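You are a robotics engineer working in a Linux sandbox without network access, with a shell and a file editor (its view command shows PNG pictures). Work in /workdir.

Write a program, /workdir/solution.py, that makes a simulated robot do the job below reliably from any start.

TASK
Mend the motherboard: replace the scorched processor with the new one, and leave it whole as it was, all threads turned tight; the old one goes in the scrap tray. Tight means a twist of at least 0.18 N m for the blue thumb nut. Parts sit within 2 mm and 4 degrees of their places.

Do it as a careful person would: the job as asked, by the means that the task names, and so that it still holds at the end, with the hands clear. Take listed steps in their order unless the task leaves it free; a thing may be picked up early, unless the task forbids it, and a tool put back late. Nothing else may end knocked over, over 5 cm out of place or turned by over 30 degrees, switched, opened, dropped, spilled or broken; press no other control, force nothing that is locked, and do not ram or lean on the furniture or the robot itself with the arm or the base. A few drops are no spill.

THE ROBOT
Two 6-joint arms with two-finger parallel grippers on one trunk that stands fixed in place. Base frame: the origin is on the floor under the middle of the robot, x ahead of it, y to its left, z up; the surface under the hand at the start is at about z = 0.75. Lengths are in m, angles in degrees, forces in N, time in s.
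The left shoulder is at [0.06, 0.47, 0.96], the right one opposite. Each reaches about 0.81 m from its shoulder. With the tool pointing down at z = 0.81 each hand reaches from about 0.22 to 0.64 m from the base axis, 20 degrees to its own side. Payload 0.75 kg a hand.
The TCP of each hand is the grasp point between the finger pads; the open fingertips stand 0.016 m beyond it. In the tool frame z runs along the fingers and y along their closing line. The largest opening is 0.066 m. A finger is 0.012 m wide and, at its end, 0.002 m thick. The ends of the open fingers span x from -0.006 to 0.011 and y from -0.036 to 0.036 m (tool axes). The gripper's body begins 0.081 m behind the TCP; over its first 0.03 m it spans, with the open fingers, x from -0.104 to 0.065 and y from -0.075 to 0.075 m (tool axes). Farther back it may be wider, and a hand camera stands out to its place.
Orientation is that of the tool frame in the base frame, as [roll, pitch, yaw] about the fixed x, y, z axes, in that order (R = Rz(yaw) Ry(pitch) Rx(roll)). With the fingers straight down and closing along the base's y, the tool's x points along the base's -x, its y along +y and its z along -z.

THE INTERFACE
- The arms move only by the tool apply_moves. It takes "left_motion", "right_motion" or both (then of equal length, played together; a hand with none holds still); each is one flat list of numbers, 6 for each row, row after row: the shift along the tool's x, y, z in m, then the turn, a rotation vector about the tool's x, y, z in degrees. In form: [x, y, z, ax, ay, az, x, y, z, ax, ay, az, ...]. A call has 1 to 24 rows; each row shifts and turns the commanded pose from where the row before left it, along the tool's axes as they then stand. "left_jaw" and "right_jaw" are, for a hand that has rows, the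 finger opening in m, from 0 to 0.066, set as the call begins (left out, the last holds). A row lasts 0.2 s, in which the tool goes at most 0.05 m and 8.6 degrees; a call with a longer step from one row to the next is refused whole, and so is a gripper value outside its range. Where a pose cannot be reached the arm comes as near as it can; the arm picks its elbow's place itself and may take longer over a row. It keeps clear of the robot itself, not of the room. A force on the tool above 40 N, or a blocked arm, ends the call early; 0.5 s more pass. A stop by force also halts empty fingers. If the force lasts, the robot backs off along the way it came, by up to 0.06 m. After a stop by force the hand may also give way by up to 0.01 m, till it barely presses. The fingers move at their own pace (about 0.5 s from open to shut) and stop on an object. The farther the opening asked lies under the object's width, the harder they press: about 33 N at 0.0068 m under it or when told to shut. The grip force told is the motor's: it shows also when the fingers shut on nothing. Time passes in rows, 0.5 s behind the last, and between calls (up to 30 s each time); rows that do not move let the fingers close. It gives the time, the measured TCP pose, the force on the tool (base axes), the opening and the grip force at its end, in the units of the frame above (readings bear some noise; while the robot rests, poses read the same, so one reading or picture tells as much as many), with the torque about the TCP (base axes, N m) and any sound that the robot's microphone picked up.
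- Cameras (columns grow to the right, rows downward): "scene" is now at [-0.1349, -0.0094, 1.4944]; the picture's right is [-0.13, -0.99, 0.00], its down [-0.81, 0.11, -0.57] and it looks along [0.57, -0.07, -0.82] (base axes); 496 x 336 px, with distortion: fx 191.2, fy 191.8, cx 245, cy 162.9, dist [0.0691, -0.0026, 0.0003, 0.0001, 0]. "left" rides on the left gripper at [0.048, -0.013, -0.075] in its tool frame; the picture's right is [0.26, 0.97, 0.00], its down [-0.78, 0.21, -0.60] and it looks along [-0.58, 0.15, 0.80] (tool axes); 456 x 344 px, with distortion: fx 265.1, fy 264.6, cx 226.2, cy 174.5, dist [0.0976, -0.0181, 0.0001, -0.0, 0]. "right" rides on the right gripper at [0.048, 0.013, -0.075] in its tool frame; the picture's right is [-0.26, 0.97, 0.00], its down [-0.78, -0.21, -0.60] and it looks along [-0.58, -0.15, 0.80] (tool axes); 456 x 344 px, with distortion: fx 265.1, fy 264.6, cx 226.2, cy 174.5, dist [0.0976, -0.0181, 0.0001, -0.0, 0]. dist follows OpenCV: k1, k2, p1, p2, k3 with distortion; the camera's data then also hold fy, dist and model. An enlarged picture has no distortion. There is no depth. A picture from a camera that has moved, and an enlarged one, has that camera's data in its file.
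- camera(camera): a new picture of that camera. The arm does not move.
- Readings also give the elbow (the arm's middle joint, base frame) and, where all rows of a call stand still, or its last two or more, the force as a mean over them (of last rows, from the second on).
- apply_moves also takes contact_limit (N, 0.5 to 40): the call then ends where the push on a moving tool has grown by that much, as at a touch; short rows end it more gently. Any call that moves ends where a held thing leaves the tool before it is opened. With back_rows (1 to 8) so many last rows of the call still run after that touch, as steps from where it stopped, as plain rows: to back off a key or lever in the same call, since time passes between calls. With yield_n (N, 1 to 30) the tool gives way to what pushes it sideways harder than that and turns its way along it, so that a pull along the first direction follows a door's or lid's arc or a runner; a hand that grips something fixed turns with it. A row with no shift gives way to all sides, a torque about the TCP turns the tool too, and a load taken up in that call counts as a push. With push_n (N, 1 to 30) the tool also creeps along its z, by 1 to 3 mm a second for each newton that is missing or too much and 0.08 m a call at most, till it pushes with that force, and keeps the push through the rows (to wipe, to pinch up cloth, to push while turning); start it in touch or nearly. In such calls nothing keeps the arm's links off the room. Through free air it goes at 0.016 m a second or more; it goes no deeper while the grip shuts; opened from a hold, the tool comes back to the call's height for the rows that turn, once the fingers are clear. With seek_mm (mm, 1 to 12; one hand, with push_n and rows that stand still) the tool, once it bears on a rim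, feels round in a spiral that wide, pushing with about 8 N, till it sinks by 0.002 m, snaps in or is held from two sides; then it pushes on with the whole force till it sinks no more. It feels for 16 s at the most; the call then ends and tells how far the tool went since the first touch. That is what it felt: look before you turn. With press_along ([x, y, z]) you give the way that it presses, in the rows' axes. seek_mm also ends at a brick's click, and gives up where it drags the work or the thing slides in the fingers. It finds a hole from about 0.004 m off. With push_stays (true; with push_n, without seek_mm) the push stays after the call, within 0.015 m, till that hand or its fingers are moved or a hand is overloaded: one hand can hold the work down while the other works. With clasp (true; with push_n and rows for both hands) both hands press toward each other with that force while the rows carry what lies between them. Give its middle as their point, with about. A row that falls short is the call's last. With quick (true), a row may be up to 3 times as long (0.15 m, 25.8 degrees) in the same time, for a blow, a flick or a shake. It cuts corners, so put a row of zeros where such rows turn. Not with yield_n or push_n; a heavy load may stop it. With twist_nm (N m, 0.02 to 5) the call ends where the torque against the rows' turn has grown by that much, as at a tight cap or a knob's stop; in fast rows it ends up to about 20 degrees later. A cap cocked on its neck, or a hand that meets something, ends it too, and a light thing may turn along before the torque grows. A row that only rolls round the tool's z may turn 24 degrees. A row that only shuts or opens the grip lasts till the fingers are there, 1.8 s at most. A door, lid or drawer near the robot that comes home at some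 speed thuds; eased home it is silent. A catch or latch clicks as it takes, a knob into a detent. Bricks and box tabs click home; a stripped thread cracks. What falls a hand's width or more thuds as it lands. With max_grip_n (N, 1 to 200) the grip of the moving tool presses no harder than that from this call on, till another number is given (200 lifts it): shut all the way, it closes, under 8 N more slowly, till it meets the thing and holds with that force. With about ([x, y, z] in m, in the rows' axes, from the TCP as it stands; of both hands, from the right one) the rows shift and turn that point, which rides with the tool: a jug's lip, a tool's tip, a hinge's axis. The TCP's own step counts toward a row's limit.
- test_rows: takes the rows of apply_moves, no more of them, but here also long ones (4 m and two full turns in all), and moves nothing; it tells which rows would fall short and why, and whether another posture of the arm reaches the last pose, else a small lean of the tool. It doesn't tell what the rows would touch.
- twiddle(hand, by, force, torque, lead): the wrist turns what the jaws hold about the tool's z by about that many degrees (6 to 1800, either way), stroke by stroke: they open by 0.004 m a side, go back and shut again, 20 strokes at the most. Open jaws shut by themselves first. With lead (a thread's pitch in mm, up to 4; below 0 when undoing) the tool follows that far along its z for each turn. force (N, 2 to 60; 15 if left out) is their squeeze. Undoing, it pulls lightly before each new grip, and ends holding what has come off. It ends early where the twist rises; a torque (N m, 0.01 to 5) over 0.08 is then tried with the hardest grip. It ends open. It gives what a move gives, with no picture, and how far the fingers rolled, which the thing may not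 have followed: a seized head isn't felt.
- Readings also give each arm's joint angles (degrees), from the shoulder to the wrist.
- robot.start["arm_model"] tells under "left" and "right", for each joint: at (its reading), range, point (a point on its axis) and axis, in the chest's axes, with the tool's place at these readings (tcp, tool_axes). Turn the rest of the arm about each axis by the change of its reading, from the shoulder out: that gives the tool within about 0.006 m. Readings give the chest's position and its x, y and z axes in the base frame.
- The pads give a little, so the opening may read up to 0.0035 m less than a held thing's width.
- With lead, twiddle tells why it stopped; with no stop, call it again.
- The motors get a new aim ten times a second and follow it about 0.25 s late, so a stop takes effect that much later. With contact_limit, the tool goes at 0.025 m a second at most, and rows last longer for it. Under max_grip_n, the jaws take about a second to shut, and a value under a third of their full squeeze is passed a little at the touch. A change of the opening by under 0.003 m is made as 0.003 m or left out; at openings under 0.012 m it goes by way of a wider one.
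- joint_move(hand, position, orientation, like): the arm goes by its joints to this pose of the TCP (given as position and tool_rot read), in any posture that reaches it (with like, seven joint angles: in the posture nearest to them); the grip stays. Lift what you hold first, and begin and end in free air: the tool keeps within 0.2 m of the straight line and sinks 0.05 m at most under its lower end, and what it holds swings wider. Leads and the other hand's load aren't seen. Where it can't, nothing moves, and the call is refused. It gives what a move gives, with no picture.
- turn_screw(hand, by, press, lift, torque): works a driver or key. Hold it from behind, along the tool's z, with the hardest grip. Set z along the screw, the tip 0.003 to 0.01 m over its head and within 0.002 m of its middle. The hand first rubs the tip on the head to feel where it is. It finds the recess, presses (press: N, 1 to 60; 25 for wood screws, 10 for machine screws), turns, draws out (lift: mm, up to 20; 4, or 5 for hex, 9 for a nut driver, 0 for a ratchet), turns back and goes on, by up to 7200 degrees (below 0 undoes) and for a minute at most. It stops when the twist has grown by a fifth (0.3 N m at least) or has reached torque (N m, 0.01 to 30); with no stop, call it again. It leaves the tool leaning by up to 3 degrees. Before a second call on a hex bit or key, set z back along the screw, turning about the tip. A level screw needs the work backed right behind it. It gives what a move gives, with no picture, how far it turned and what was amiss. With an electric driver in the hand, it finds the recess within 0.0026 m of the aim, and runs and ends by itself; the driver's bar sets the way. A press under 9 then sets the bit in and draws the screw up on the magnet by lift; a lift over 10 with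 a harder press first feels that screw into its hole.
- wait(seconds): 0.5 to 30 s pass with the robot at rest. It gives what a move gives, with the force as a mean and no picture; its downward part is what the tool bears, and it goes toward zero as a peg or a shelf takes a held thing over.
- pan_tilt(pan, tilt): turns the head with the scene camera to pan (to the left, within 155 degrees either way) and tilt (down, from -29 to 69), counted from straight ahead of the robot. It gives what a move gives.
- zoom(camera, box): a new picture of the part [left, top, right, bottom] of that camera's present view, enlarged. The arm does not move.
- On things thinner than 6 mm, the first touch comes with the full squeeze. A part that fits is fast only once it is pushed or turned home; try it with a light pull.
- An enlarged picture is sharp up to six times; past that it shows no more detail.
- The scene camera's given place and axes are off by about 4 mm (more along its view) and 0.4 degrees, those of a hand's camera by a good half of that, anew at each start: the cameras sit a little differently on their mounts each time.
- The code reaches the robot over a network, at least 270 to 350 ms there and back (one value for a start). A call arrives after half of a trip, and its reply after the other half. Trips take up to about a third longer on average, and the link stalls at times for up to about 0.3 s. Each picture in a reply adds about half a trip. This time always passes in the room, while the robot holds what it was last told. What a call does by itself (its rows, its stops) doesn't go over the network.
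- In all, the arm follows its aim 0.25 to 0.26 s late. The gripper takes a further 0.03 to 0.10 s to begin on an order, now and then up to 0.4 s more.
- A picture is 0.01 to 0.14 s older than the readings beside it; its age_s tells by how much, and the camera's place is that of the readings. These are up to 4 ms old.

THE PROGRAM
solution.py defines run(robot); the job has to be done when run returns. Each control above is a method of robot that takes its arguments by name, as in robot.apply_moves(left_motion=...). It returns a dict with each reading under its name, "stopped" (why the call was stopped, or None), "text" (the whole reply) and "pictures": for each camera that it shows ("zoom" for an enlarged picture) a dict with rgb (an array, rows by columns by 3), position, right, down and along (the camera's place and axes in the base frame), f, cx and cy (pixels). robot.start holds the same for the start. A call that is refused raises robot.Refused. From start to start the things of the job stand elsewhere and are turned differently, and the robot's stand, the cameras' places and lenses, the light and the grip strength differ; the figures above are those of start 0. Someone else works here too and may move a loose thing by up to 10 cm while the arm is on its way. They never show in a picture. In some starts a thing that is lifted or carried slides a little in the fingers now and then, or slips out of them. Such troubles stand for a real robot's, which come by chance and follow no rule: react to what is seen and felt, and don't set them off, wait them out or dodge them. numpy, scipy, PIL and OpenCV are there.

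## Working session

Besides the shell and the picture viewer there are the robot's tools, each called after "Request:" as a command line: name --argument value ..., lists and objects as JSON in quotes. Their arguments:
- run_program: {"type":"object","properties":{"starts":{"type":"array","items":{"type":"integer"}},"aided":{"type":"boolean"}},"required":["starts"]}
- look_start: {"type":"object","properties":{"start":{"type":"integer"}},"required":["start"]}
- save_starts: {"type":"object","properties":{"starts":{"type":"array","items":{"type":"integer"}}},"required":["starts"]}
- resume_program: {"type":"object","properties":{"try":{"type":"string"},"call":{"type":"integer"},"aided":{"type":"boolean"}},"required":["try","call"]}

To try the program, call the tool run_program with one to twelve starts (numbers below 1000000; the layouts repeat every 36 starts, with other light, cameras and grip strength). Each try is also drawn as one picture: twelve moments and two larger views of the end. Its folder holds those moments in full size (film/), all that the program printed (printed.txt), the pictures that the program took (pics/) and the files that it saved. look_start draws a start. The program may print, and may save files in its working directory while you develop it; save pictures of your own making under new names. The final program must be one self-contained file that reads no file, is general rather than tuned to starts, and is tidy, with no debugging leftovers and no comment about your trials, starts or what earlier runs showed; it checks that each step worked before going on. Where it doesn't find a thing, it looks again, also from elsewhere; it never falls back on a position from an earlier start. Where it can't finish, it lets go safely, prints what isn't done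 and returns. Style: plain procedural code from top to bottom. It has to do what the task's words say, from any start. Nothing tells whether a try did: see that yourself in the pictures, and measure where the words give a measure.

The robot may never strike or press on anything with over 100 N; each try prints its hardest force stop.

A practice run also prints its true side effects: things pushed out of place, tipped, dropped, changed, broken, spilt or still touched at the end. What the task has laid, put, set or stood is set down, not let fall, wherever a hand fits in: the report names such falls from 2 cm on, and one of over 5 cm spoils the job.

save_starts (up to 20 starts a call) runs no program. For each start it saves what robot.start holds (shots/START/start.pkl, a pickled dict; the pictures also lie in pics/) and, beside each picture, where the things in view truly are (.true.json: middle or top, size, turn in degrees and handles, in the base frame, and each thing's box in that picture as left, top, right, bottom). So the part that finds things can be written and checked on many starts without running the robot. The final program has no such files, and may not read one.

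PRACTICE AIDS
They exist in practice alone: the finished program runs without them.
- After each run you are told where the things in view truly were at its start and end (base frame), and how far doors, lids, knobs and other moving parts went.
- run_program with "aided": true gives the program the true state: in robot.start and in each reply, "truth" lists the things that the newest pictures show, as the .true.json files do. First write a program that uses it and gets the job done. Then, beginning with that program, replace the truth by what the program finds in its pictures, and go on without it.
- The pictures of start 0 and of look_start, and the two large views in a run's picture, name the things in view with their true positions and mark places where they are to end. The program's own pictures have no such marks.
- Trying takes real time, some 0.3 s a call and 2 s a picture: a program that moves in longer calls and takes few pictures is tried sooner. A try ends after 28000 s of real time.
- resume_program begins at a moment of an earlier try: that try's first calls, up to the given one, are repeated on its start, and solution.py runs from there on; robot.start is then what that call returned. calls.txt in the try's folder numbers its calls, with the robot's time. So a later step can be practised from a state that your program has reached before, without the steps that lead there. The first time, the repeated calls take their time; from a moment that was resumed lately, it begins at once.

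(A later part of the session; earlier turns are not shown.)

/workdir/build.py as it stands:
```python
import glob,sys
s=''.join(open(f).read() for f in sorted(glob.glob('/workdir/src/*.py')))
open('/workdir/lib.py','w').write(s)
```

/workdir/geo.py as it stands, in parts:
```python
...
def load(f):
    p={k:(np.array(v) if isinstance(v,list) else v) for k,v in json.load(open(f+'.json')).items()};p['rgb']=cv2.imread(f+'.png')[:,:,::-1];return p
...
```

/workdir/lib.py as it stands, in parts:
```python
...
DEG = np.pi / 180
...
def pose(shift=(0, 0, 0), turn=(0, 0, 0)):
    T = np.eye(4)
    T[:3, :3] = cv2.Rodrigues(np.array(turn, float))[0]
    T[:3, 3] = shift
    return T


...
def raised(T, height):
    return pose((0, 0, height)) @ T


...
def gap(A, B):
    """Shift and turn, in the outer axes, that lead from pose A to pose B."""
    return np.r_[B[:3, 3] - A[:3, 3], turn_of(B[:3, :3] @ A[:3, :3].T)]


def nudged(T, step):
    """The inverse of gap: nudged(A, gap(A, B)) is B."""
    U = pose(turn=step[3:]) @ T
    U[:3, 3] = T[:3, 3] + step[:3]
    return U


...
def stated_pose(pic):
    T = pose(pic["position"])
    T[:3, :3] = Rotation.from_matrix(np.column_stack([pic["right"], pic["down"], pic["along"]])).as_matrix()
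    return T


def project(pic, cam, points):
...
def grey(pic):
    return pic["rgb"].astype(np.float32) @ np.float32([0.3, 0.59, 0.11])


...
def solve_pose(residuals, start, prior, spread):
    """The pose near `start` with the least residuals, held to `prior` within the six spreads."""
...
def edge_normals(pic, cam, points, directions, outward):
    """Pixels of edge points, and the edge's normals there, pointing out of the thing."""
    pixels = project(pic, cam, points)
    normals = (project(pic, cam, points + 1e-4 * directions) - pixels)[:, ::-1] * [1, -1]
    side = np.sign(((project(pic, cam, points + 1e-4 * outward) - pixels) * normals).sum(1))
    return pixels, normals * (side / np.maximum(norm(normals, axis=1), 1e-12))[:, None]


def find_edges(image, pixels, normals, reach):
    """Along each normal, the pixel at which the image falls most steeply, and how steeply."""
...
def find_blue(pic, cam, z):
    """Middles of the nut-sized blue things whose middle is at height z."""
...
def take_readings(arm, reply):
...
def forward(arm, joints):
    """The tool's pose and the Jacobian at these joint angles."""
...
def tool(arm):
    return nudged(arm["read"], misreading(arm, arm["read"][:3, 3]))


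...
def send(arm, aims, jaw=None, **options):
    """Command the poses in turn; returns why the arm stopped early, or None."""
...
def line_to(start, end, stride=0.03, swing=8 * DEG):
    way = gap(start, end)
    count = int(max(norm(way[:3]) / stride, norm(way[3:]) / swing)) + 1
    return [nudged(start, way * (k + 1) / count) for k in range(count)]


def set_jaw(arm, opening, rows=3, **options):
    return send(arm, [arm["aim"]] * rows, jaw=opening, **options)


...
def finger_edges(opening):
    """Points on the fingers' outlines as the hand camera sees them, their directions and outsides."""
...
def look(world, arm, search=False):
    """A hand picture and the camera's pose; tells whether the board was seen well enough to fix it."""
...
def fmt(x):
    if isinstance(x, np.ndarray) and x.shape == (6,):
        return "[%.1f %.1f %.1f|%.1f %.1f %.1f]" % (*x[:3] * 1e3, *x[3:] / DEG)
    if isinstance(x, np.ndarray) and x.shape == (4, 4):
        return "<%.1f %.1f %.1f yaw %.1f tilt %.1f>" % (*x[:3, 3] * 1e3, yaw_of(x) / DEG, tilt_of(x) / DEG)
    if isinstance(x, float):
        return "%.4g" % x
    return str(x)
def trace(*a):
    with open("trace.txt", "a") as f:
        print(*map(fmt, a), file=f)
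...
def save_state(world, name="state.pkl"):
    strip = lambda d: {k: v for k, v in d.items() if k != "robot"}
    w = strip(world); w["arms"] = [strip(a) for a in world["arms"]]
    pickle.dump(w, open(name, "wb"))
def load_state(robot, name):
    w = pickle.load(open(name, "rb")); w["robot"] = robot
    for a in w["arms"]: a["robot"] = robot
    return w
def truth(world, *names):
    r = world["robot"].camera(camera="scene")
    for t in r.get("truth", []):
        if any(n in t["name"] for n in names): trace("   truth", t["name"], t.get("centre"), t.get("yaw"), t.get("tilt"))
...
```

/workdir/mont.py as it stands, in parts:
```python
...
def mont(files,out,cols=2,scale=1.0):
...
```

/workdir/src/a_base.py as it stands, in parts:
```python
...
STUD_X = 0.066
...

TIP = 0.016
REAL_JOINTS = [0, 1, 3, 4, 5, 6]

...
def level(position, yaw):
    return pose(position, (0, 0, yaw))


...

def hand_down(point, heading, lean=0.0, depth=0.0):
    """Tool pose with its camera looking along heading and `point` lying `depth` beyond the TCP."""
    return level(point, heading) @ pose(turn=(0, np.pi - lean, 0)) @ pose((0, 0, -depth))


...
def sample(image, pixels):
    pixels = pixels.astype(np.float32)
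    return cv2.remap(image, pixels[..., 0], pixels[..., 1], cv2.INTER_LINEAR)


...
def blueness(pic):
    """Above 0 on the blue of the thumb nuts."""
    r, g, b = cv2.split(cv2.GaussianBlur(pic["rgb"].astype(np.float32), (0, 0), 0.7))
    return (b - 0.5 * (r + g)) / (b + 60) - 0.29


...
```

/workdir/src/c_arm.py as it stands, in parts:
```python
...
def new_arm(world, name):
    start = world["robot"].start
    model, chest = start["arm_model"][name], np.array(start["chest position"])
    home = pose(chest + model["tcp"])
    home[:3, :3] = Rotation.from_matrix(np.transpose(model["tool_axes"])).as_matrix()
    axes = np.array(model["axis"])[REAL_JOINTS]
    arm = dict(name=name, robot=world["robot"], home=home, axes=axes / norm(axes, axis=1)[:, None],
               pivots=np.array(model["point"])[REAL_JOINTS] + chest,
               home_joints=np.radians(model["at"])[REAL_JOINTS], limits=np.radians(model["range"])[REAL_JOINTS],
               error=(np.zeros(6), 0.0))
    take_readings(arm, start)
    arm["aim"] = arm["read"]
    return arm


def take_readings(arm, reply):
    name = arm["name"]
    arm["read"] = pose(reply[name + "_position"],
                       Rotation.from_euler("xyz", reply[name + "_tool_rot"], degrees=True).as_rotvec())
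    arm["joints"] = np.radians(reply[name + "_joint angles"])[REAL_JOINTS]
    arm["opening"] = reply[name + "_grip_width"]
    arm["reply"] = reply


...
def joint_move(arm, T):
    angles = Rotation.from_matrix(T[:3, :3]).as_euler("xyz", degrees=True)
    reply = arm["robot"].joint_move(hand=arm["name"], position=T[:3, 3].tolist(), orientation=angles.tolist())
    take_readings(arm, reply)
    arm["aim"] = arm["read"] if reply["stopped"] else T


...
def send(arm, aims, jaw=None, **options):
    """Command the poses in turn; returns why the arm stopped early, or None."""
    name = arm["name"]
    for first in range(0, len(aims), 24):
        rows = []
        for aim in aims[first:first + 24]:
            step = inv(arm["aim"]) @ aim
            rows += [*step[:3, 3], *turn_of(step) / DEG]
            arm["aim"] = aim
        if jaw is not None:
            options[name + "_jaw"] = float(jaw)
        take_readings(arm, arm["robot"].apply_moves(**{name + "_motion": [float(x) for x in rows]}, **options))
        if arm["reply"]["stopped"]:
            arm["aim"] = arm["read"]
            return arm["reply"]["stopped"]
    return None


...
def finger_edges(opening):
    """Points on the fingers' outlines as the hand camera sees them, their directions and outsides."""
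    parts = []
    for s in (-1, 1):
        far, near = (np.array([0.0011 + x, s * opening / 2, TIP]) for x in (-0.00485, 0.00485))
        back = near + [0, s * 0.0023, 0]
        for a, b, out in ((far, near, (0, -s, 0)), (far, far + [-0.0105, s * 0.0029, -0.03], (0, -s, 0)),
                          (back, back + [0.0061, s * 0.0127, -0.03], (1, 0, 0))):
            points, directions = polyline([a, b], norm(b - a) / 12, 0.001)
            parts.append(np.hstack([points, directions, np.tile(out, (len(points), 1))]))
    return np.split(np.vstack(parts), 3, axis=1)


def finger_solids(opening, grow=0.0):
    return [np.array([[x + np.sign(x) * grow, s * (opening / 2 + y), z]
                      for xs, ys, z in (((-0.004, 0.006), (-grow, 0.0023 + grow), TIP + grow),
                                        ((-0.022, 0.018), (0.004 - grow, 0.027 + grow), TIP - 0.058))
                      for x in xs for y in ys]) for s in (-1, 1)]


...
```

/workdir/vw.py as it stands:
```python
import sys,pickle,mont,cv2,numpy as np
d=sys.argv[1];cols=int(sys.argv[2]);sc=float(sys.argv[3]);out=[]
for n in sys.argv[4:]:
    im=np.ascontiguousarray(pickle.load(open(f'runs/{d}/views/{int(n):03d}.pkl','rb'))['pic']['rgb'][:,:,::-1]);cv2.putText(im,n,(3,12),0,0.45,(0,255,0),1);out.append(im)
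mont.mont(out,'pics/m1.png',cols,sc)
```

View /workdir/start0/pics/000_scene.png

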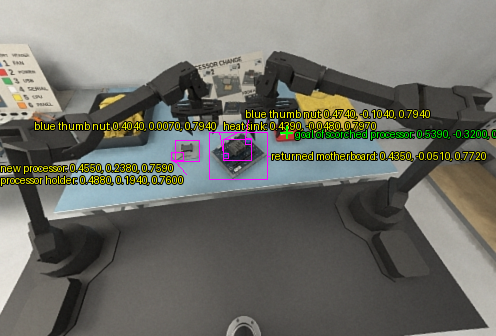

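```bash
cd /workdir && python3 vw.py 009_start33 3 1.2 0 1 2 3 5 6 && cat runs/009_start33/solution.py && cat reach.py && cat shots/33/pics/*scene*.true.json | head -c 3500
```

```text
import sys;sys.path.insert(0,'/workdir')
from lib import *
def run(robot):
    world=dict(robot=robot)
    arms=world['arms']=[new_arm(world,n) for n in('left','right')]
    for a,s in zip(arms,(1,-1)):
        joint_move(a,hand_down((0.33,0.4*s,0.95),0));trace(calibrate_camera(a))
        joint_move(a,hand_down((0.25,0.55*s,1.05),0))
    find_board(world)
    B=world['board'];a=arms[0];h=yaw_of(B)+np.pi/2
    P=transform(B,[-STUD_X,0,0.790])
    T=hand_down(P,h,0,TIP)
    joint_move(a,raised(T,0.09));set_jaw(a,0.04);look(world,a,True)
    for z in(0.04,0.018,0.018):
        steer(a,raised(T,z));look(world,a)
    steer(a,T);look(world,a);steer(a,T);look(world,a)
    save_state(world)
    truth(world,'nut')
    for i in range(5):
        r=robot.twiddle(hand='left',by=-720,force=30,lead=-1.0);trace(brief(r));take_readings(a,r)
        look(world,a);trace(inv(B)@tool(a));truth(world,'nut')
        if a['opening']<0.026: break
    a['aim']=a['read']
    send(a,[a['aim']]*2);trace(brief(a['reply']))
    send(a,line_to(a['aim'],raised(a['aim'],.03),.005));trace(brief(a['reply']));look(world,a);truth(world,'nut')
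    save_state(world,'end.pkl')
import json,pickle,numpy as np
L={}
for s in range(36):
    T={}
    for c in ['scene','left','right']:
        for t in json.load(open(f'shots/{s}/pics/000_{c}.true.json'))['things']:
            T.setdefault(t['name'],t)
    d=pickle.load(open(f'shots/{s}/start.pkl','rb'))
    am=d['arm_model']
    P=np.array(am['left']['point']);Q=np.array(am['right']['point'])
    b=T['heat sink'];a=np.radians(b['yaw']);u=np.array([np.cos(a),np.sin(a)]);c=np.array(b['centre'][:2])
    pts={'nL':c-0.066*u,'c':c,'nR':c+0.066*u,'new':T['new processor']['centre'][:2],'tray':T['scrap tray'].get('top',T['scrap tray'].get('centre'))[:2]}
    L[s]=T
    print(s,P[1,:2],Q[1,:2],' '.join(f"{k}:{np.linalg.norm(v-P[1,:2]):.3f}/{np.linalg.norm(v-Q[1,:2]):.3f}{'*' if min(np.linalg.norm(v-P[1,:2]),np.linalg.norm(v-Q[1,:2]))>0.585 else ' '}" for k,v in pts.items()), [k for k in T if k not in('returned motherboard','new processor','heat sink','blue thumb nut','scrap tray','processor holder','processor change leaflet')])
print(np.linalg.norm(P[3]-P[1]),np.linalg.norm(P[5]-P[3]),np.linalg.norm(P[5]-am['left']['tcp']))
pickle.dump(L,open('layouts.pkl','wb'))
{"time_s": 0.0, "things": [{"name": "returned motherboard", "centre": [0.399, 0.124, 0.772], "size": [0.21, 0.19, 0.044], "yaw": -108.0, "tilt": 0, "foot_top_z": [0.75, 0.794], "box": [155, 95, 228, 149]}, {"name": "new processor", "centre": [0.356, 0.32, 0.759], "size": [0.045, 0.038, 0.005], "yaw": -148.0, "tilt": 0, "foot_top_z": [0.757, 0.762], "box": [129, 129, 144, 143]}, {"name": "heat sink", "centre": [0.404, 0.122, 0.797], "size": [0.154, 0.054, 0.035], "yaw": -108.0, "tilt": 0, "foot_top_z": [0.779, 0.814], "box": [170, 102, 214, 123]}, {"name": "blue thumb nut", "centre": [0.425, 0.185, 0.794], "size": [0.025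, 0.025, 0.015], "yaw": -108.0, "tilt": 0, "foot_top_z": [0.786, 0.801], "box": [169, 106, 177, 114]}, {"name": "blue thumb nut", "centre": [0.384, 0.06, 0.794], "size": [0.025, 0.025, 0.015], "yaw": -108.0, "tilt": 0, "foot_top_z": [0.786, 0.801], "box": [206, 112, 213, 120]}, {"name": "scrap tray", "top": [0.443, -0.138, 0.754], "size": [0.124, 0.104], "yaw": -106.0}, {"name": "scrap tray", "centre": [0.443, -0.138, 0.761], "size": [0.13, 0.11, 0.022], "yaw": -106.0, "tilt": 0, "foot_top_z": [0.75, 0.772], "box": [244, 89, 283, 120]}, {"name": "processor holder", "centre": [0.399, 0.344, 0.76], "size": [0.11, 0.11, 0.02], "yaw": -92.0, "tilt": 0, "foot_top_z": [0.75, 0.77], "box": [111, 113, 148, 142]}, {"name": "processor change leaflet", "centre": [0.678, 0.062, 0.883], "size": [0.42, 0.193, 0.265], "yaw": -82.0, "tilt": 0, "foot_top_z": [0.75, 1.015], "box": [123, -14, 263, 92]}]}
```

View /workdir/pics/m1.png

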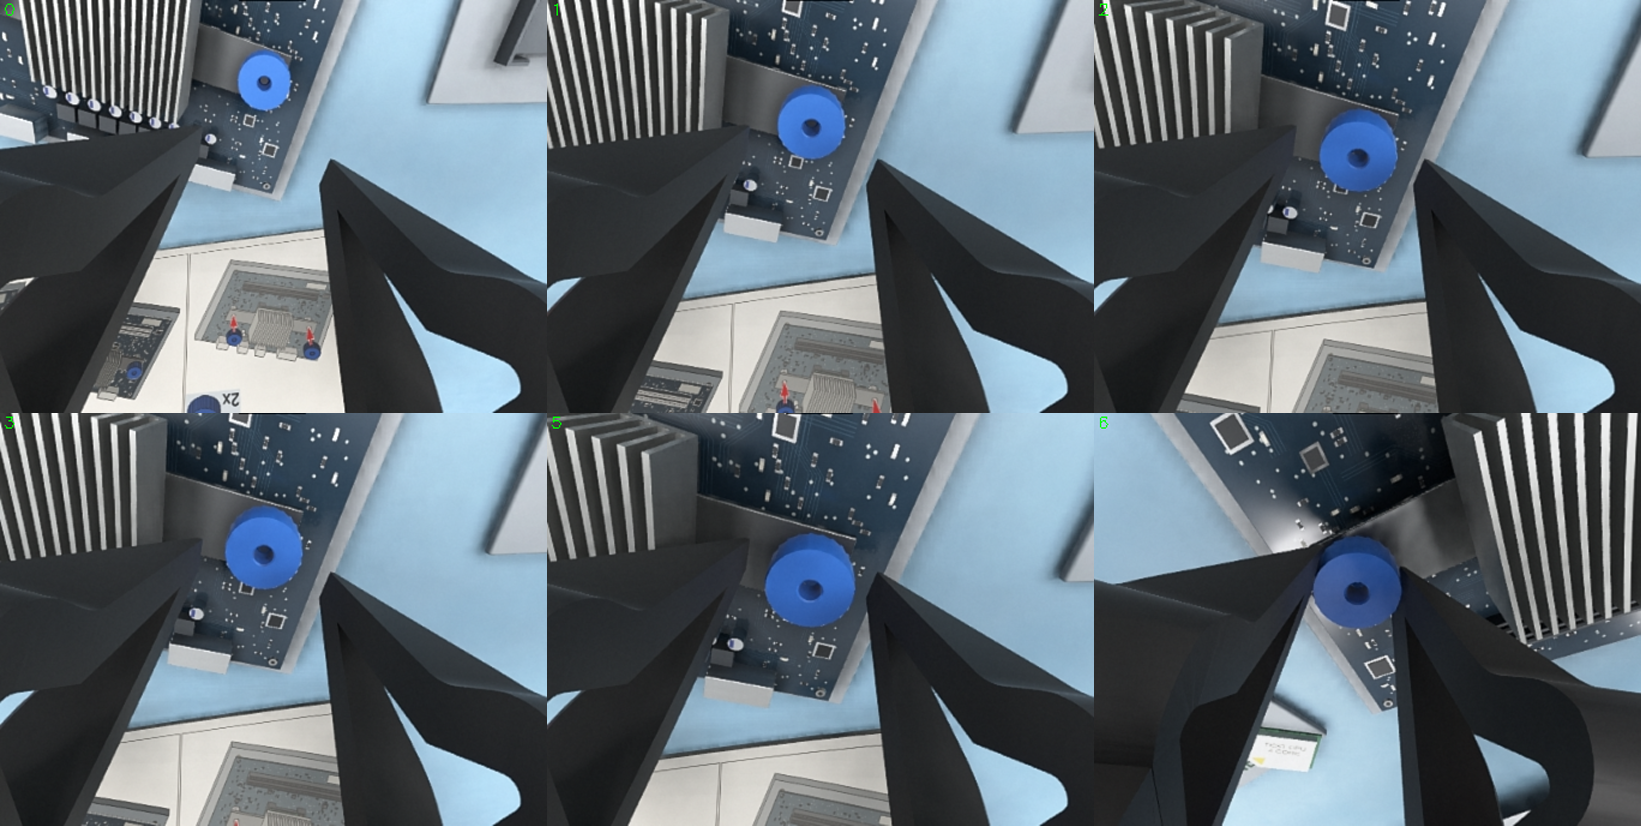

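```bash
cd /workdir && cat > solution.py <<'EOF'
import sys;sys.path.insert(0,'/workdir')
from lib import *
def roll(a,ang,rise=0,step=20*DEG,**o):
    return send(a,line_to(a['aim'],a['aim']@pose((0,0,-rise),(0,0,ang)),swing=step),**o)
def st(a,B):
    r=a['reply'];n=a['name']
    trace('  t',r['time_s'],(inv(B)@tool(a))[:3,3]*1e3,'aimz-z',(a['aim'][2,3]-a['read'][2,3])*1e3,'roll',a['joints'][5]/DEG,'F',r[n+'_ft_force'],r[n+'_ft_torque'],r[n+'_grip_width'],r[n+'_grip_force'],r['stopped'],[l for l in r['text'].split('\n') if 'sound' in l or 'hear' in l])
def run(robot):
    world=load_state(robot,'/workdir/runs/009_start33/state.pkl')
    B=world['board'];a=world['arms'][0]
    set_jaw(a,0.034);st(a,B)
    for i in range(8):
        d=150*DEG-a['joints'][5]
        roll(a,d/2);st(a,B);roll(a,d/2);st(a,B)
        look(world,a)
        set_jaw(a,0.0);st(a,B)
        for k in range(3):
            roll(a,-100*DEG,0.0003);st(a,B)
        look(world,a);truth(world,'nut')
        A=a['aim'];z=a['read'][2,3]
        send(a,line_to(A,raised(A,0.012),0.004));st(a,B)
        if a['read'][2,3]>z+0.003:
            send(a,line_to(a['aim'],raised(A,0.04),0.006));st(a,B);look(world,a);truth(world,'nut')
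            break
        send(a,line_to(a['aim'],A,0.006));st(a,B)
        set_jaw(a,0.034);st(a,B)
    save_state(world,'end.pkl')
EOF
```

```text
(no output)
```

Request:
resume_program --try "009_start33" --call 54 --aided true

```text
start 33: the program ran to its end; ended at 104 s after 38 calls; force stops 0; side effects: none; picture: runs/011_start33/film.png
truly, at the start (base frame, m): returned motherboard middle [0.399, 0.124, 0.772], turned -108.0 degrees; new processor middle [0.356, 0.32, 0.759], turned -148.0 degrees; heat sink middle [0.404, 0.122, 0.797], turned -108.0 degrees; blue thumb nut middle [0.425, 0.185, 0.794], turned -108.0 degrees; blue thumb nut middle [0.384, 0.06, 0.794], turned -108.0 degrees; scrap tray top [0.443, -0.138, 0.754], turned -106.0 degrees; scrap tray middle [0.443, -0.138, 0.761], turned -106.0 degrees; processor holder middle [0.399, 0.344, 0.76], turned -92.0 degrees; processor change leaflet middle [0.678, 0.062, 0.883], turned -82.0 degrees
truly, at the end (base frame, m): returned motherboard middle [0.396, 0.128, 0.772], turned -106.0 degrees; new processor middle [0.356, 0.32, 0.759], turned -148.0 degrees; heat sink middle [0.401, 0.127, 0.797], turned -106.0 degrees; blue thumb nut middle [0.419, 0.191, 0.795], turned -89.0 degrees; blue thumb nut middle [0.383, 0.064, 0.794], turned -106.0 degrees; scrap tray top [0.443, -0.138, 0.754], turned -106.0 degrees; processor holder middle [0.399, 0.344, 0.76], turned -92.0 degrees; processor change leaflet middle [0.678, 0.062, 0.883], turned -82.0 degrees; scrap tray middle [0.443, -0.138, 0.761], turned -106.0 degrees; folded yellow t-shirt middle [0.577, -0.426, 0.779], turned -89.0 degrees
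```

```bash
cd /workdir && cat runs/011_start33/trace.txt
```

```text
  t 60.4 [-66.01  -0.28 805.57] aimz-z 12.85 roll 16.2 F [0.0, -0.1, -2.1] [-0.12, -0.01, 0.03] 0.034 0.1 None []
  t 62 [-65.85   0.51 805.87] aimz-z 12.55 roll -50.3 F [0.2, -1.0, -2.6] [-0.16, -0.13, 0.01] 0.034 0 None []
  t 63.6 [-65.94   0.48 806.17] aimz-z 12.25 roll -117.2 F [3.3, -2.5, -2.1] [0.0, 0.14, 0.06] 0.034 0.2 None []
view 0 63.6 False
  t 66.2 [-68.2   -1.31 805.57] aimz-z 12.85 roll -117.4 F [4.2, -2.6, 0.8] [0.12, 0.28, 0.03] 0.0243 33.1 None []
  t 68.2 [-67.72  -5.99 805.57] aimz-z 13.15 roll -18 F [-3.9, 3.4, 3.5] [-0.36, -0.11, 0.02] 0.0243 33.4 None []
  t 70.1 [-62.9   -4.94 805.87] aimz-z 13.15 roll 82.1 F [-9.4, 6.8, 0.5] [-0.16, 0.05, 0.02] 0.0243 33 None []
  t 72.1 [-64.68  -0.47 805.87] aimz-z 13.45 roll 175.1 F [-0.5, -1.4, -0.6] [0.24, -0.24, -0.01] 0.0243 33.1 None []
view 1 72.1 False
   truth blue thumb nut [0.425, 0.185, 0.795] -176 0
   truth blue thumb nut [0.384, 0.06, 0.794] -108 0
  t 74.8 [-66.12  -3.79 806.17] aimz-z 25.15 roll 175.2 F [-2.4, 0.7, -15.9] [-0.21, -0.51, -0.07] 0.0243 32.8 None []
  t 76.2 [-66.22  -3.5  806.07] aimz-z 13.25 roll 175.2 F [-0.5, -1.1, 0.0] [0.41, 0.29, 0.0] 0.0243 33.3 None []
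  t 77.8 [-67.41  -1.47 806.17] aimz-z 13.15 roll 175.2 F [-1.7, 0.8, -3.0] [0.18, 0.14, -0.06] 0.0343 0.1 None []
  t 78.8 [-67.53  -0.14 806.27] aimz-z 13.05 roll 175.3 F [2.0, -1.9, -1.8] [0.28, 0.25, -0.07] 0.0343 0 None []
  t 79.7 [-68.88   0.47 806.57] aimz-z 12.75 roll 175.3 F [-3.4, 1.2, -2.6] [0.04, -0.1, -0.07] 0.0343 0 None []
view 2 79.7 False
  t 82.1 [-65.38  -0.6  806.97] aimz-z 12.35 roll 175.3 F [3.2, -4.3, -0.6] [0.3, 0.22, -0.01] 0.0227 32.8 None []
  t 83.1 [-65.38  -0.6  806.97] aimz-z 12.65 roll 174.9 F [0.3, -2.8, 0.1] [0.51, -0.15, -0.06] 0.0227 33.3 None []
  t 84.1 [-65.54  -0.44 806.97] aimz-z 12.95 roll 175 F [3.4, -5.7, -0.2] [0.52, -0.02, -0.07] 0.0227 32.7 None []
  t 85.1 [-65.54  -0.44 807.07] aimz-z 13.15 roll 175 F [-7.2, 1.9, 0.2] [0.1, -0.56, -0.06] 0.0227 33.2 None []
view 3 85.1 False
   truth blue thumb nut [0.422, 0.188, 0.795] -175 0
   truth blue thumb nut [0.383, 0.062, 0.794] -107 0
  t 87.8 [-66.95  -3.85 807.17] aimz-z 25.05 roll 175.2 F [-5.0, -0.4, -15.0] [-0.04, -0.54, 0.06] 0.0227 32.6 None []
  t 89.2 [-66.98  -3.43 807.07] aimz-z 13.15 roll 175.2 F [-2.1, -1.0, -0.4] [0.44, 0.16, -0.09] 0.0224 33.1 None []
  t 90.8 [-71.88   1.59 807.37] aimz-z 12.85 roll 175.2 F [-1.4, 2.0, -0.9] [0.21, 0.3, -0.05] 0.0335 0.1 None []
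  t 91.8 [-73.32   4.06 807.47] aimz-z 12.75 roll 175.2 F [2.9, -1.7, -2.3] [-0.01, -0.17, -0.12] 0.0335 0.2 None []
  t 92.8 [-73.32   4.06 807.47] aimz-z 12.75 roll 175.2 F [6.3, -4.8, -2.8] [0.1, 0.02, -0.06] 0.0335 0 None []
view 4 92.8 False
  t 94.9 [-65.09   5.92 809.47] aimz-z 10.75 roll 175.3 F [7.8, -8.5, -4.6] [-0.04, -0.05, -0.03] 0 25.9 None []
  t 95.9 [-67.65   6.34 809.67] aimz-z 10.85 roll 175.3 F [6.6, -7.2, -2.9] [-0.12, -0.34, -0.02] 0 25.9 None []
  t 96.9 [-68.06   6.31 809.77] aimz-z 11.05 roll 175.3 F [11.2, -10.9, -2.6] [0.22, 0.19, -0.07] 0 25.6 None []
  t 97.9 [-69.39   6.51 809.77] aimz-z 11.35 roll 175.3 F [5.1, -6.4, -1.7] [-0.24, -0.17, 0.08] 0 25.2 None []
view 5 97.9 False
   truth blue thumb nut [0.419, 0.191, 0.795] -118 0
   truth blue thumb nut [0.383, 0.064, 0.794] -106 0
  t 100.4 [-78.23   3.93 812.87] aimz-z 20.25 roll 175.3 F [7.1, -4.1, -7.1] [-0.24, -0.26, 0.02] 0 25.9 None []
  t 102.2 [-81.52   2.43 838.27] aimz-z 22.85 roll 175.3 F [0.4, -0.3, -7.1] [-0.23, -0.27, 0.02] 0 25.2 None []
view 6 102.2 False
   truth blue thumb nut [0.419, 0.191, 0.795] -89 0
   truth blue thumb nut [0.383, 0.064, 0.794] -106 0
```

```bash
cd /workdir && python3 vw.py 011_start33 3 1.2 0 1 2 3 4 5
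```

```text
(no output)
```

View /workdir/pics/m1.png

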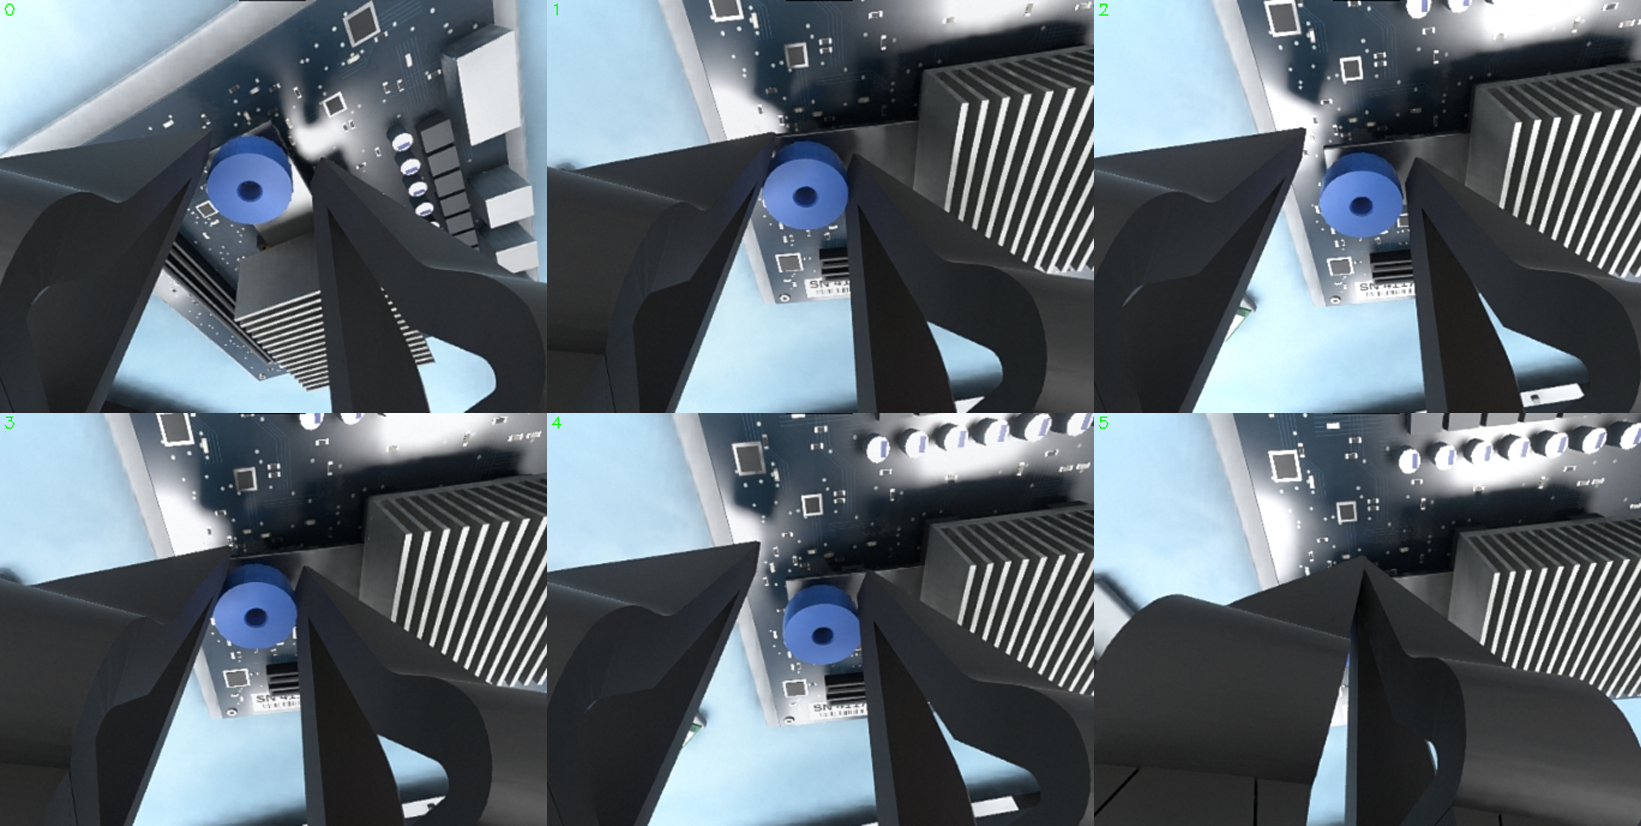

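```bash
cd /workdir && cat runs/008_start0/solution.py && cat t4.py t5.py && cat runs/009_start33/trace.txt | head -8
```

```text
import sys;sys.path.insert(0,'/workdir')
from lib import *
import pickle
def run(robot):
    world=dict(robot=robot)
    arms=[new_arm(world,n) for n in('left','right')]
    for a,s in zip(arms,(1,-1)): joint_move(a,hand_down((0.25,0.55*s,1.05),0))
    find_board(world)
    B=world['board'];print(B[:2,3],yaw_of(B)/DEG)
    log=[]
    def snap(a,tag):
        log.append((tag,a['name'],a['reply'],robot.camera(camera=a['name'])['pictures'][a['name']]))
    for a,s in zip(arms,(1,-1)):
        b=bearing(a,B[:3,3]);S=a['pivots'][1]*[1,1,0];d=min(0.56,norm(B[:3,3]-S))
        def at(db,dr,z): return S+[(d+dr)*np.cos(b+db),(d+dr)*np.sin(b+db),z]
        def to(p): return np.arctan2(B[1,3]-p[1],B[0,3]-p[0])
        L=[(at(0,-.03,.93),b,0),(at(0,0,.87),b,0),(at(0,0,.87),b+1.2,0),(at(0,0,.87),b+2.5,0),(at(0,0,.87),b-1.2,0),(at(0,0,.87),b-2.5,0),(at(0,0.04,.87),b,.3),(at(0,0,.87),b+1.3,.3)]
        for p in(at(0,-.15,.86),at(.3*s,-.1,.87),at(-.25*s,-.08,.86),at(.45*s,-.05,.89)): L.append((p,to(p),0))
        for p,h,l in L:
            try: joint_move(a,hand_down(p,h,l))
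            except robot.Refused as e: print(e);continue
            take_readings(a,robot.wait(seconds=0.5));snap(a,'board')
        joint_move(a,hand_down((0.33,-0.35,0.88),-.5) if s<0 else hand_down((0.30,0.4,0.88),1.0))
        for j in(0.024,0.042,0.066):
            take_readings(a,robot.apply_moves(**{a['name']+'_motion':[0]*12,a['name']+'_jaw':j}));snap(a,'finger')
        joint_move(a,hand_down((0.25,0.55*s,1.05),0))
    for a in arms: del a['robot']
    del world['robot']
    pickle.dump((world,arms,log),open('log.pkl','wb'))
from lib import *
import pickle,time,glob
np.set_printoptions(precision=1,suppress=True,linewidth=200)
ALL=[]
for d in sorted(glob.glob('runs/008_*')):
    world,arms,log=pickle.load(open(d+'/log.pkl','rb'))
    for a in arms:
        obs=[];t0=time.time();fails=[]
        for k,(tag,n,r,p) in enumerate(log):
            if n!=a['name'] or tag!='board':continue
            take_readings(a,r)
            cam=camera_from_board(world,p,stated_pose(p),True)
            if cam is None: fails.append(k);continue
            obs.append((a['read'],a['joints'],stated_pose(p),cam,k))
        print(d,a['name'],len(obs),fails,round(time.time()-t0,1))
        ALL.append((d,a,obs))
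pickle.dump(ALL,open('obs.pkl','wb'))
from lib import *
import pickle
np.set_printoptions(precision=1,suppress=True,linewidth=200)
ALL=pickle.load(open('obs.pkl','rb'));XF=pickle.load(open('Xf.pkl','rb'))
for d,a,obs in ALL:
    X=pose((.0025,0,0))@XF[d,a['name']]
    if d[-2:] in('19','22','t7') and a['name']=='right' or d[-2:]=='t4':
        print(d,a['name'])
        for o in obs:
            g=gap(o[0],o[3]@inv(X));R=level((0,0,0),-bearing(a,o[0][:3,3]))[:3,:3]
            print('  ',o[4]%15,(o[1]/DEG).round().astype(int),R@g[:3]*1e3,R@g[3:]/DEG)
True
True
look [6.7 -1.9 0.9|-0.1 -1.1 2.2]
view 0 23.4 True
steer [-1.8 1.0 -3.4|0.3 0.6 0.0]
steer [-1.0 0.4 -0.3|0.1 0.2 -0.1]
steer [0.0 -0.7 0.8|0.1 0.0 -0.1]
steer [0.2 -0.8 1.1|-0.1 -0.0 -0.1]
```

```bash
cd /workdir && cat > t8.py <<'EOF'
from lib import *
import pickle,glob
np.set_printoptions(precision=1,suppress=True,linewidth=220)
ALL=pickle.load(open('obs.pkl','rb'))
class Fake:
    pass
def mount_from(a,log):
    views=[]
    for tag,n,r,p in log:
        if n==a['name'] and tag=='finger':
            take_readings(a,r);views.append((p,finger_edges(a['opening'])));pic=p
    mount = stated = inv(a["read"]) @ stated_pose(pic)
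    for reach in (24, 12, 5, 2):
        matches = []
        for pic, (points, directions, outward) in views[1:]:
            pixels, normals = edge_normals(pic, mount, points, directions, outward)
            found, strength = find_edges(-np.log(grey(pic) + 20), pixels, normals, reach)
            good = strength > 0.2
            matches.append((pic, points[good], found[good], normals[good]))
        def misses(T):
            return np.concatenate([((project(p, T, x) - u) * n).sum(1) for p, x, u, n in matches]) / 0.3
        mount = solve_pose(misses, mount, stated, [0.003] * 3 + [0.2 * DEG] * 3)
    return mount,stated
for d,a,obs in ALL:
    world,arms,log=pickle.load(open(d+'/log.pkl','rb'))
    M,S=mount_from(a,log)
    if len(obs)<8: continue
    def res(p,raw=False):
        out=[]
        for read,q,sp,cam,k in obs:
            F0=forward(a,q)[0];F=forward(a,q+np.r_[p[6:11],0])[0]
            T=pose(p[:3],p[3:6])@nudged(read,gap(F0,F))@pose(p[11:14],p[14:17])
            out.append(gap(T,cam@inv(M)))
        out=np.array(out)
        if raw: return out
        return np.r_[(out/([.0005]*3+[.3*DEG]*3)).ravel(),p/([.01]*3+[.01]*3+[.03]*5+[.01]*3+[.05]*3)]
    f=least_squares(res,np.zeros(17),loss='cauchy',x_scale=.01);p=f.x;r=res(p,True)
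    print(d[-7:],a['name'][0],len(obs),'dq',p[6:11]/DEG,'tool',p[11:14]*1e3,p[14:]/DEG,'mount-stated',gap(S,M)[:3]*1e3,'med',np.median(np.abs(r),0)*([1e3]*3+[1/DEG]*3))
EOF
python3 t8.py
```

```text
_start0 l 9 dq [ 0.2 -0.1  0.4 -1.   0.3] tool [ 2.9 -0.3  0.7] [-0.1  0.  -1.1] mount-stated [-0.6  0.9  1.9] med [0.2 0.2 0.2 0.1 0.1 0.1]
_start0 r 11 dq [-1.1 -0.6  0.   4.2  0.3] tool [3.6 0.6 8.9] [-0.2 -0.1 -2. ] mount-stated [-2.2 -1.4  0. ] med [0.3 0.2 0.3 0.1 0.2 0. ]
start12 l 11 dq [ 0.5 -0.1  0.5 -0.6  0.5] tool [3.2 0.2 4.1] [ 0.1 -0.   1.4] mount-stated [-5.2  1.8  2.3] med [0.2 0.7 0.7 0.3 0.1 0.1]
start12 r 12 dq [-0.7 -0.4  0.3  1.7  1.1] tool [3.7 0.6 1. ] [-0.2 -0.1  3.8] mount-stated [ 0.  -0.3 -2.5] med [0.2 0.3 0.2 0.1 0.2 0. ]
start19 l 11 dq [ 1.3  0.8  0.1 -1.9 -3. ] tool [ 3.1 -0.  -1.2] [-0.  -0.1  0.6] mount-stated [-2.3 -1.1  2.2] med [0.1 0.6 0.3 0.1 0.1 0.1]
start19 r 12 dq [-0.6  0.2  0.1 -1.6  1.5] tool [3.2 0.3 0.2] [ 0.  -0.2 -1. ] mount-stated [-2.1  0.5  1.5] med [0.2 0.5 0.4 0.1 0.1 0.1]
start22 l 12 dq [ 0.1  0.3 -0.   0.7 -1.4] tool [ 3.5 -0.2  1.3] [-0.1 -0.1 -1.8] mount-stated [-1.9 -0.7  1.5] med [0.3 0.4 0.1 0.2 0.1 0. ]
start22 r 12 dq [-0.1  0.   0.3 -0.7 -3.7] tool [ 3.3  0.4 -0.7] [-0.  -0.2 -0.7] mount-stated [ 0.5  0.7 -5.2] med [0.4 0.4 0.3 0.1 0.2 0. ]
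_start4 l 10 dq [ 0.7 -0.1  0.  -3.8 -0.1] tool [ 3.4 -0.3  3.8] [ 0.1 -0.1 -1.8] mount-stated [-0.8 -0.   1.1] med [0.4 0.5 0.4 0.2 0.1 0.1]
_start4 r 12 dq [-0.3 -0.  -0.1  2.1 -0.4] tool [ 3.  -0.2 -0. ] [-0.4 -0.1  2.4] mount-stated [-0.4 -1.  -1.3] med [0.2 0.3 0.4 0.1 0.1 0.1]
_start7 l 12 dq [ 0.  -0.3  0.1 -0.1 -0.3] tool [3.4 0.2 1. ] [ 0.1 -0.2 -0.1] mount-stated [ 1.1 -2.5 -1.3] med [0.2 0.5 0.2 0.1 0.1 0. ]
_start7 r 12 dq [-0.2 -0.2  0.5 -0.2 -0.4] tool [3.  0.4 1.8] [-0.  -0.1  0.1] mount-stated [-2.1  1.2 -0.2] med [0.3 0.2 0.2 0.1 0.2 0.1]
```

```bash
cd /workdir && python3 - <<'EOF'
import re
a=open('src/a_base.py').read()
a=a.replace('''TIP = 0.016
REAL_JOINTS''','''# "Tool" poses have the tool's axes, but their origin lies midway between the ends of the fingers.
TIPS = np.array([[1, 0, 0, 0.0044], [0, 1, 0, 0], [0, 0, 1, 0.016], [0, 0, 0, 1.0]])
REAL_JOINTS''')
a=a.replace('''def hand_down(point, heading, lean=0.0, depth=0.0):
    """Tool pose with its camera looking along heading and `point` lying `depth` beyond the TCP."""
    return level(point, heading) @ pose(turn=(0, np.pi - lean, 0)) @ pose((0, 0, -depth))''','''def hand_down(point, heading, lean=0.0):
    """Tool pose with its camera looking along heading and its fingers leaning out that way."""
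    return level(point, heading) @ pose(turn=(0, np.pi - lean, 0))''')
open('src/a_base.py','w').write(a)
c=open('src/c_arm.py').read()
c=c.replace('''robot=world["robot"], home=home, axes''','''robot=world["robot"], home=home @ TIPS, axes''')
c=c.replace('''degrees=True).as_rotvec())
''','''degrees=True).as_rotvec()) @ TIPS
''')
c=c.replace('''position=T[:3, 3].tolist(), orientation=angles.tolist())''','''position=(T @ inv(TIPS))[:3, 3].tolist(),
                                    orientation=angles.tolist())''')
c=c.replace('''step = inv(arm["aim"]) @ aim
''','''step = TIPS @ inv(arm["aim"]) @ aim @ inv(TIPS)
''')
c=c.replace('''np.array([0.0011 + x, s * opening / 2, TIP])''','''np.array([x, s * opening / 2, 0])''')
c=c.replace('''(((-0.004, 0.006), (-grow, 0.0023 + grow), TIP + grow),
                                        ((-0.022, 0.018), (0.004 - grow, 0.027 + grow), TIP - 0.058))''','''(((-0.005, 0.005), (-grow, 0.0023 + grow), grow),
                                        ((-0.023, 0.017), (0.004 - grow, 0.027 + grow), -0.058))''')
c=c.replace("[0.003] * 3 + [0.2 * DEG] * 3)","[0.004] * 3 + [0.2 * DEG] * 3)").replace("for reach in (24, 12, 5, 2):","for reach in (30, 14, 5, 2):")
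open('src/c_arm.py','w').write(c)
EOF
cat > src/d_things.py <<'EOF'


# ---------------------------------------------------------------- the parts in pictures

NUT_RADIUS, NUT_HEIGHT, NUT_BORE = 0.0123, 0.015, 0.003


def circle(radius, middle, count):
    """Points of a level circle, its direction at each, and the way out."""
    angles = np.arange(count) * 2 * np.pi / count
    out = np.column_stack([np.cos(angles), np.sin(angles), np.zeros(count)])
    return np.stack([radius * out + middle, np.cross((0, 0, 1), out), out], 1)


def nut_edges(pic, eye):
    """Pairs of an image and edges across which it falls, for a nut seen from `eye` (in its frame)."""
    top, foot = circle(NUT_RADIUS, (0, 0, NUT_HEIGHT), 60), circle(NUT_RADIUS, (0, 0, 0), 60)
    near = ((eye - top[:, 0]) * top[:, 2]).sum(1) > 0
    return [(3 * blueness(pic), np.vstack([top[~near], foot[near]])),
            (-np.log(pic["rgb"][..., 2] + np.float32(20)), circle(NUT_BORE, (0, 0, NUT_HEIGHT), 20))]


def fit_part(view, edges_of, guess, spread, reaches=(8, 4, 2)):
    """The pose near the guess at which the part's edges match the picture, and the share that match."""
    pic, cam, T = view["pic"], view["cam"], guess
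    for reach in reaches:
        matches, count, local = [], 0, inv(T) @ cam
        for image, edges in edges_of(pic, local[:3, 3]):
            pixels, normals = edge_normals(pic, local, *edges.transpose(1, 0, 2))
            found, strength = find_edges(image, pixels, normals, reach)
            free = sample(np.float32(1 - view["hidden"]), found[None])[0] > 0.99
            count += free.sum()
            matches.append(np.hstack([edges[:, 0], found, normals])[free & (strength > 0.12)])
        points, found, normals = np.split(np.vstack(matches), [3, 5], axis=1)
        if len(points) < 12:
            return guess, 0.0

        def misses(U):
            return ((project(pic, inv(U) @ cam, points) - found) * normals).sum(1) / 0.4

        T = solve_pose(misses, T, guess, spread)
    view.setdefault("drawn", []).append((project(pic, inv(T) @ cam, points), found))  # trace(
    return T, (np.abs(misses(T)) < 2.5).sum() / max(count, 30)
EOF
python3 build.py
cat > vw.py <<'EOF'
import sys,pickle,mont,cv2,numpy as np
def draw(v,sc,label='',marks=True,crop=None):
    im=np.ascontiguousarray(v['pic']['rgb'][:,:,::-1]);im=cv2.resize(im,None,fx=sc,fy=sc,interpolation=cv2.INTER_CUBIC if sc>1 else cv2.INTER_AREA)
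    if marks:
        for p,f in v.get('drawn',[]):
            for q,c in((f,(0,255,0)),(p,(0,0,255))):
                for x in q: cv2.circle(im,tuple(int(round(t)) for t in np.clip((x+.5)*sc-.5,-1e4,1e4)),0 if sc<1.6 else 1,c,-1)
    if crop: im=np.ascontiguousarray(im[int(crop[1]*sc):int(crop[3]*sc),int(crop[0]*sc):int(crop[2]*sc)])
    cv2.putText(im,label,(3,12),0,0.45,(0,255,0),1);return im
if __name__=='__main__':
    d=sys.argv[1];cols=int(sys.argv[2]);sc=float(sys.argv[3]);out=[];crop=None;marks=True
    for n in sys.argv[4:]:
        if ',' in n: crop=[int(x) for x in n.split(',')];continue
        if n=='n': marks=False;continue
        out.append(draw(pickle.load(open(f'runs/{d}/views/{int(n):03d}.pkl','rb')),sc,n,marks,crop))
    mont.mont(out,'pics/m1.png',cols,1)
EOF
cat > t9.py <<'EOF'
from lib import *
import vw,mont
out=[]
for d,ns in(('009_start33',range(7)),('011_start33',range(5))):
    w=pickle.load(open('runs/009_start33/state.pkl','rb'));B=w['board']
    for n in ns:
        v=pickle.load(open(f'runs/{d}/views/{n:03d}.pkl','rb'))
        G=B@pose((-STUD_X,0,0.786))
        c=min(find_blue(v['pic'],v['cam'],0.7935),key=lambda p:norm(p-G[:3,3]))
        G[:2,3]=c[:2]
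        T,s=fit_part(v,nut_edges,G,[.01]*3+[.1,.1,.01])
        print(d,n,v['fixed'],fmt(gap(pose((-STUD_X,0,0.786)),inv(B)@T)),round(s,2))
        p=project(v['pic'],v['cam'],c).astype(int);p=np.maximum(p,55)
        out.append(vw.draw(v,3.5,str(n),True,[*p-55,*p+55]))
mont.mont(out,'pics/m1.png',4,1)
EOF
python3 t9.py
```

```text
009_start33 0 True [0.3 -2.8 12.8|5.9 2.8 0.0] 0.94
009_start33 1 True [-0.0 -2.3 6.8|6.5 2.6 -0.0] 0.96
009_start33 2 True [-0.3 -1.4 3.3|6.3 3.4 0.0] 0.96
009_start33 3 True [0.0 -1.6 4.1|6.3 3.0 0.0] 0.98
009_start33 4 True [-0.2 -0.9 1.8|6.6 2.0 -0.0] 0.86
009_start33 5 True [-0.2 -1.1 2.3|6.5 2.6 0.0] 0.86
009_start33 6 False [-1.6 -6.2 0.9|-5.2 2.2 0.0] 0.81
011_start33 0 False [2.5 -5.3 1.3|-3.0 -5.4 -0.0] 0.81
011_start33 1 False [-0.6 -6.8 1.4|-5.8 0.1 0.0] 0.9
011_start33 2 False [-2.2 -10.6 1.1|-6.2 -1.2 -0.0] 0.82
011_start33 3 False [-2.2 -11.2 0.7|-6.2 -1.0 0.0] 0.91
011_start33 4 False [-3.7 -15.6 -0.2|-6.5 -1.8 -0.0] 0.9
```

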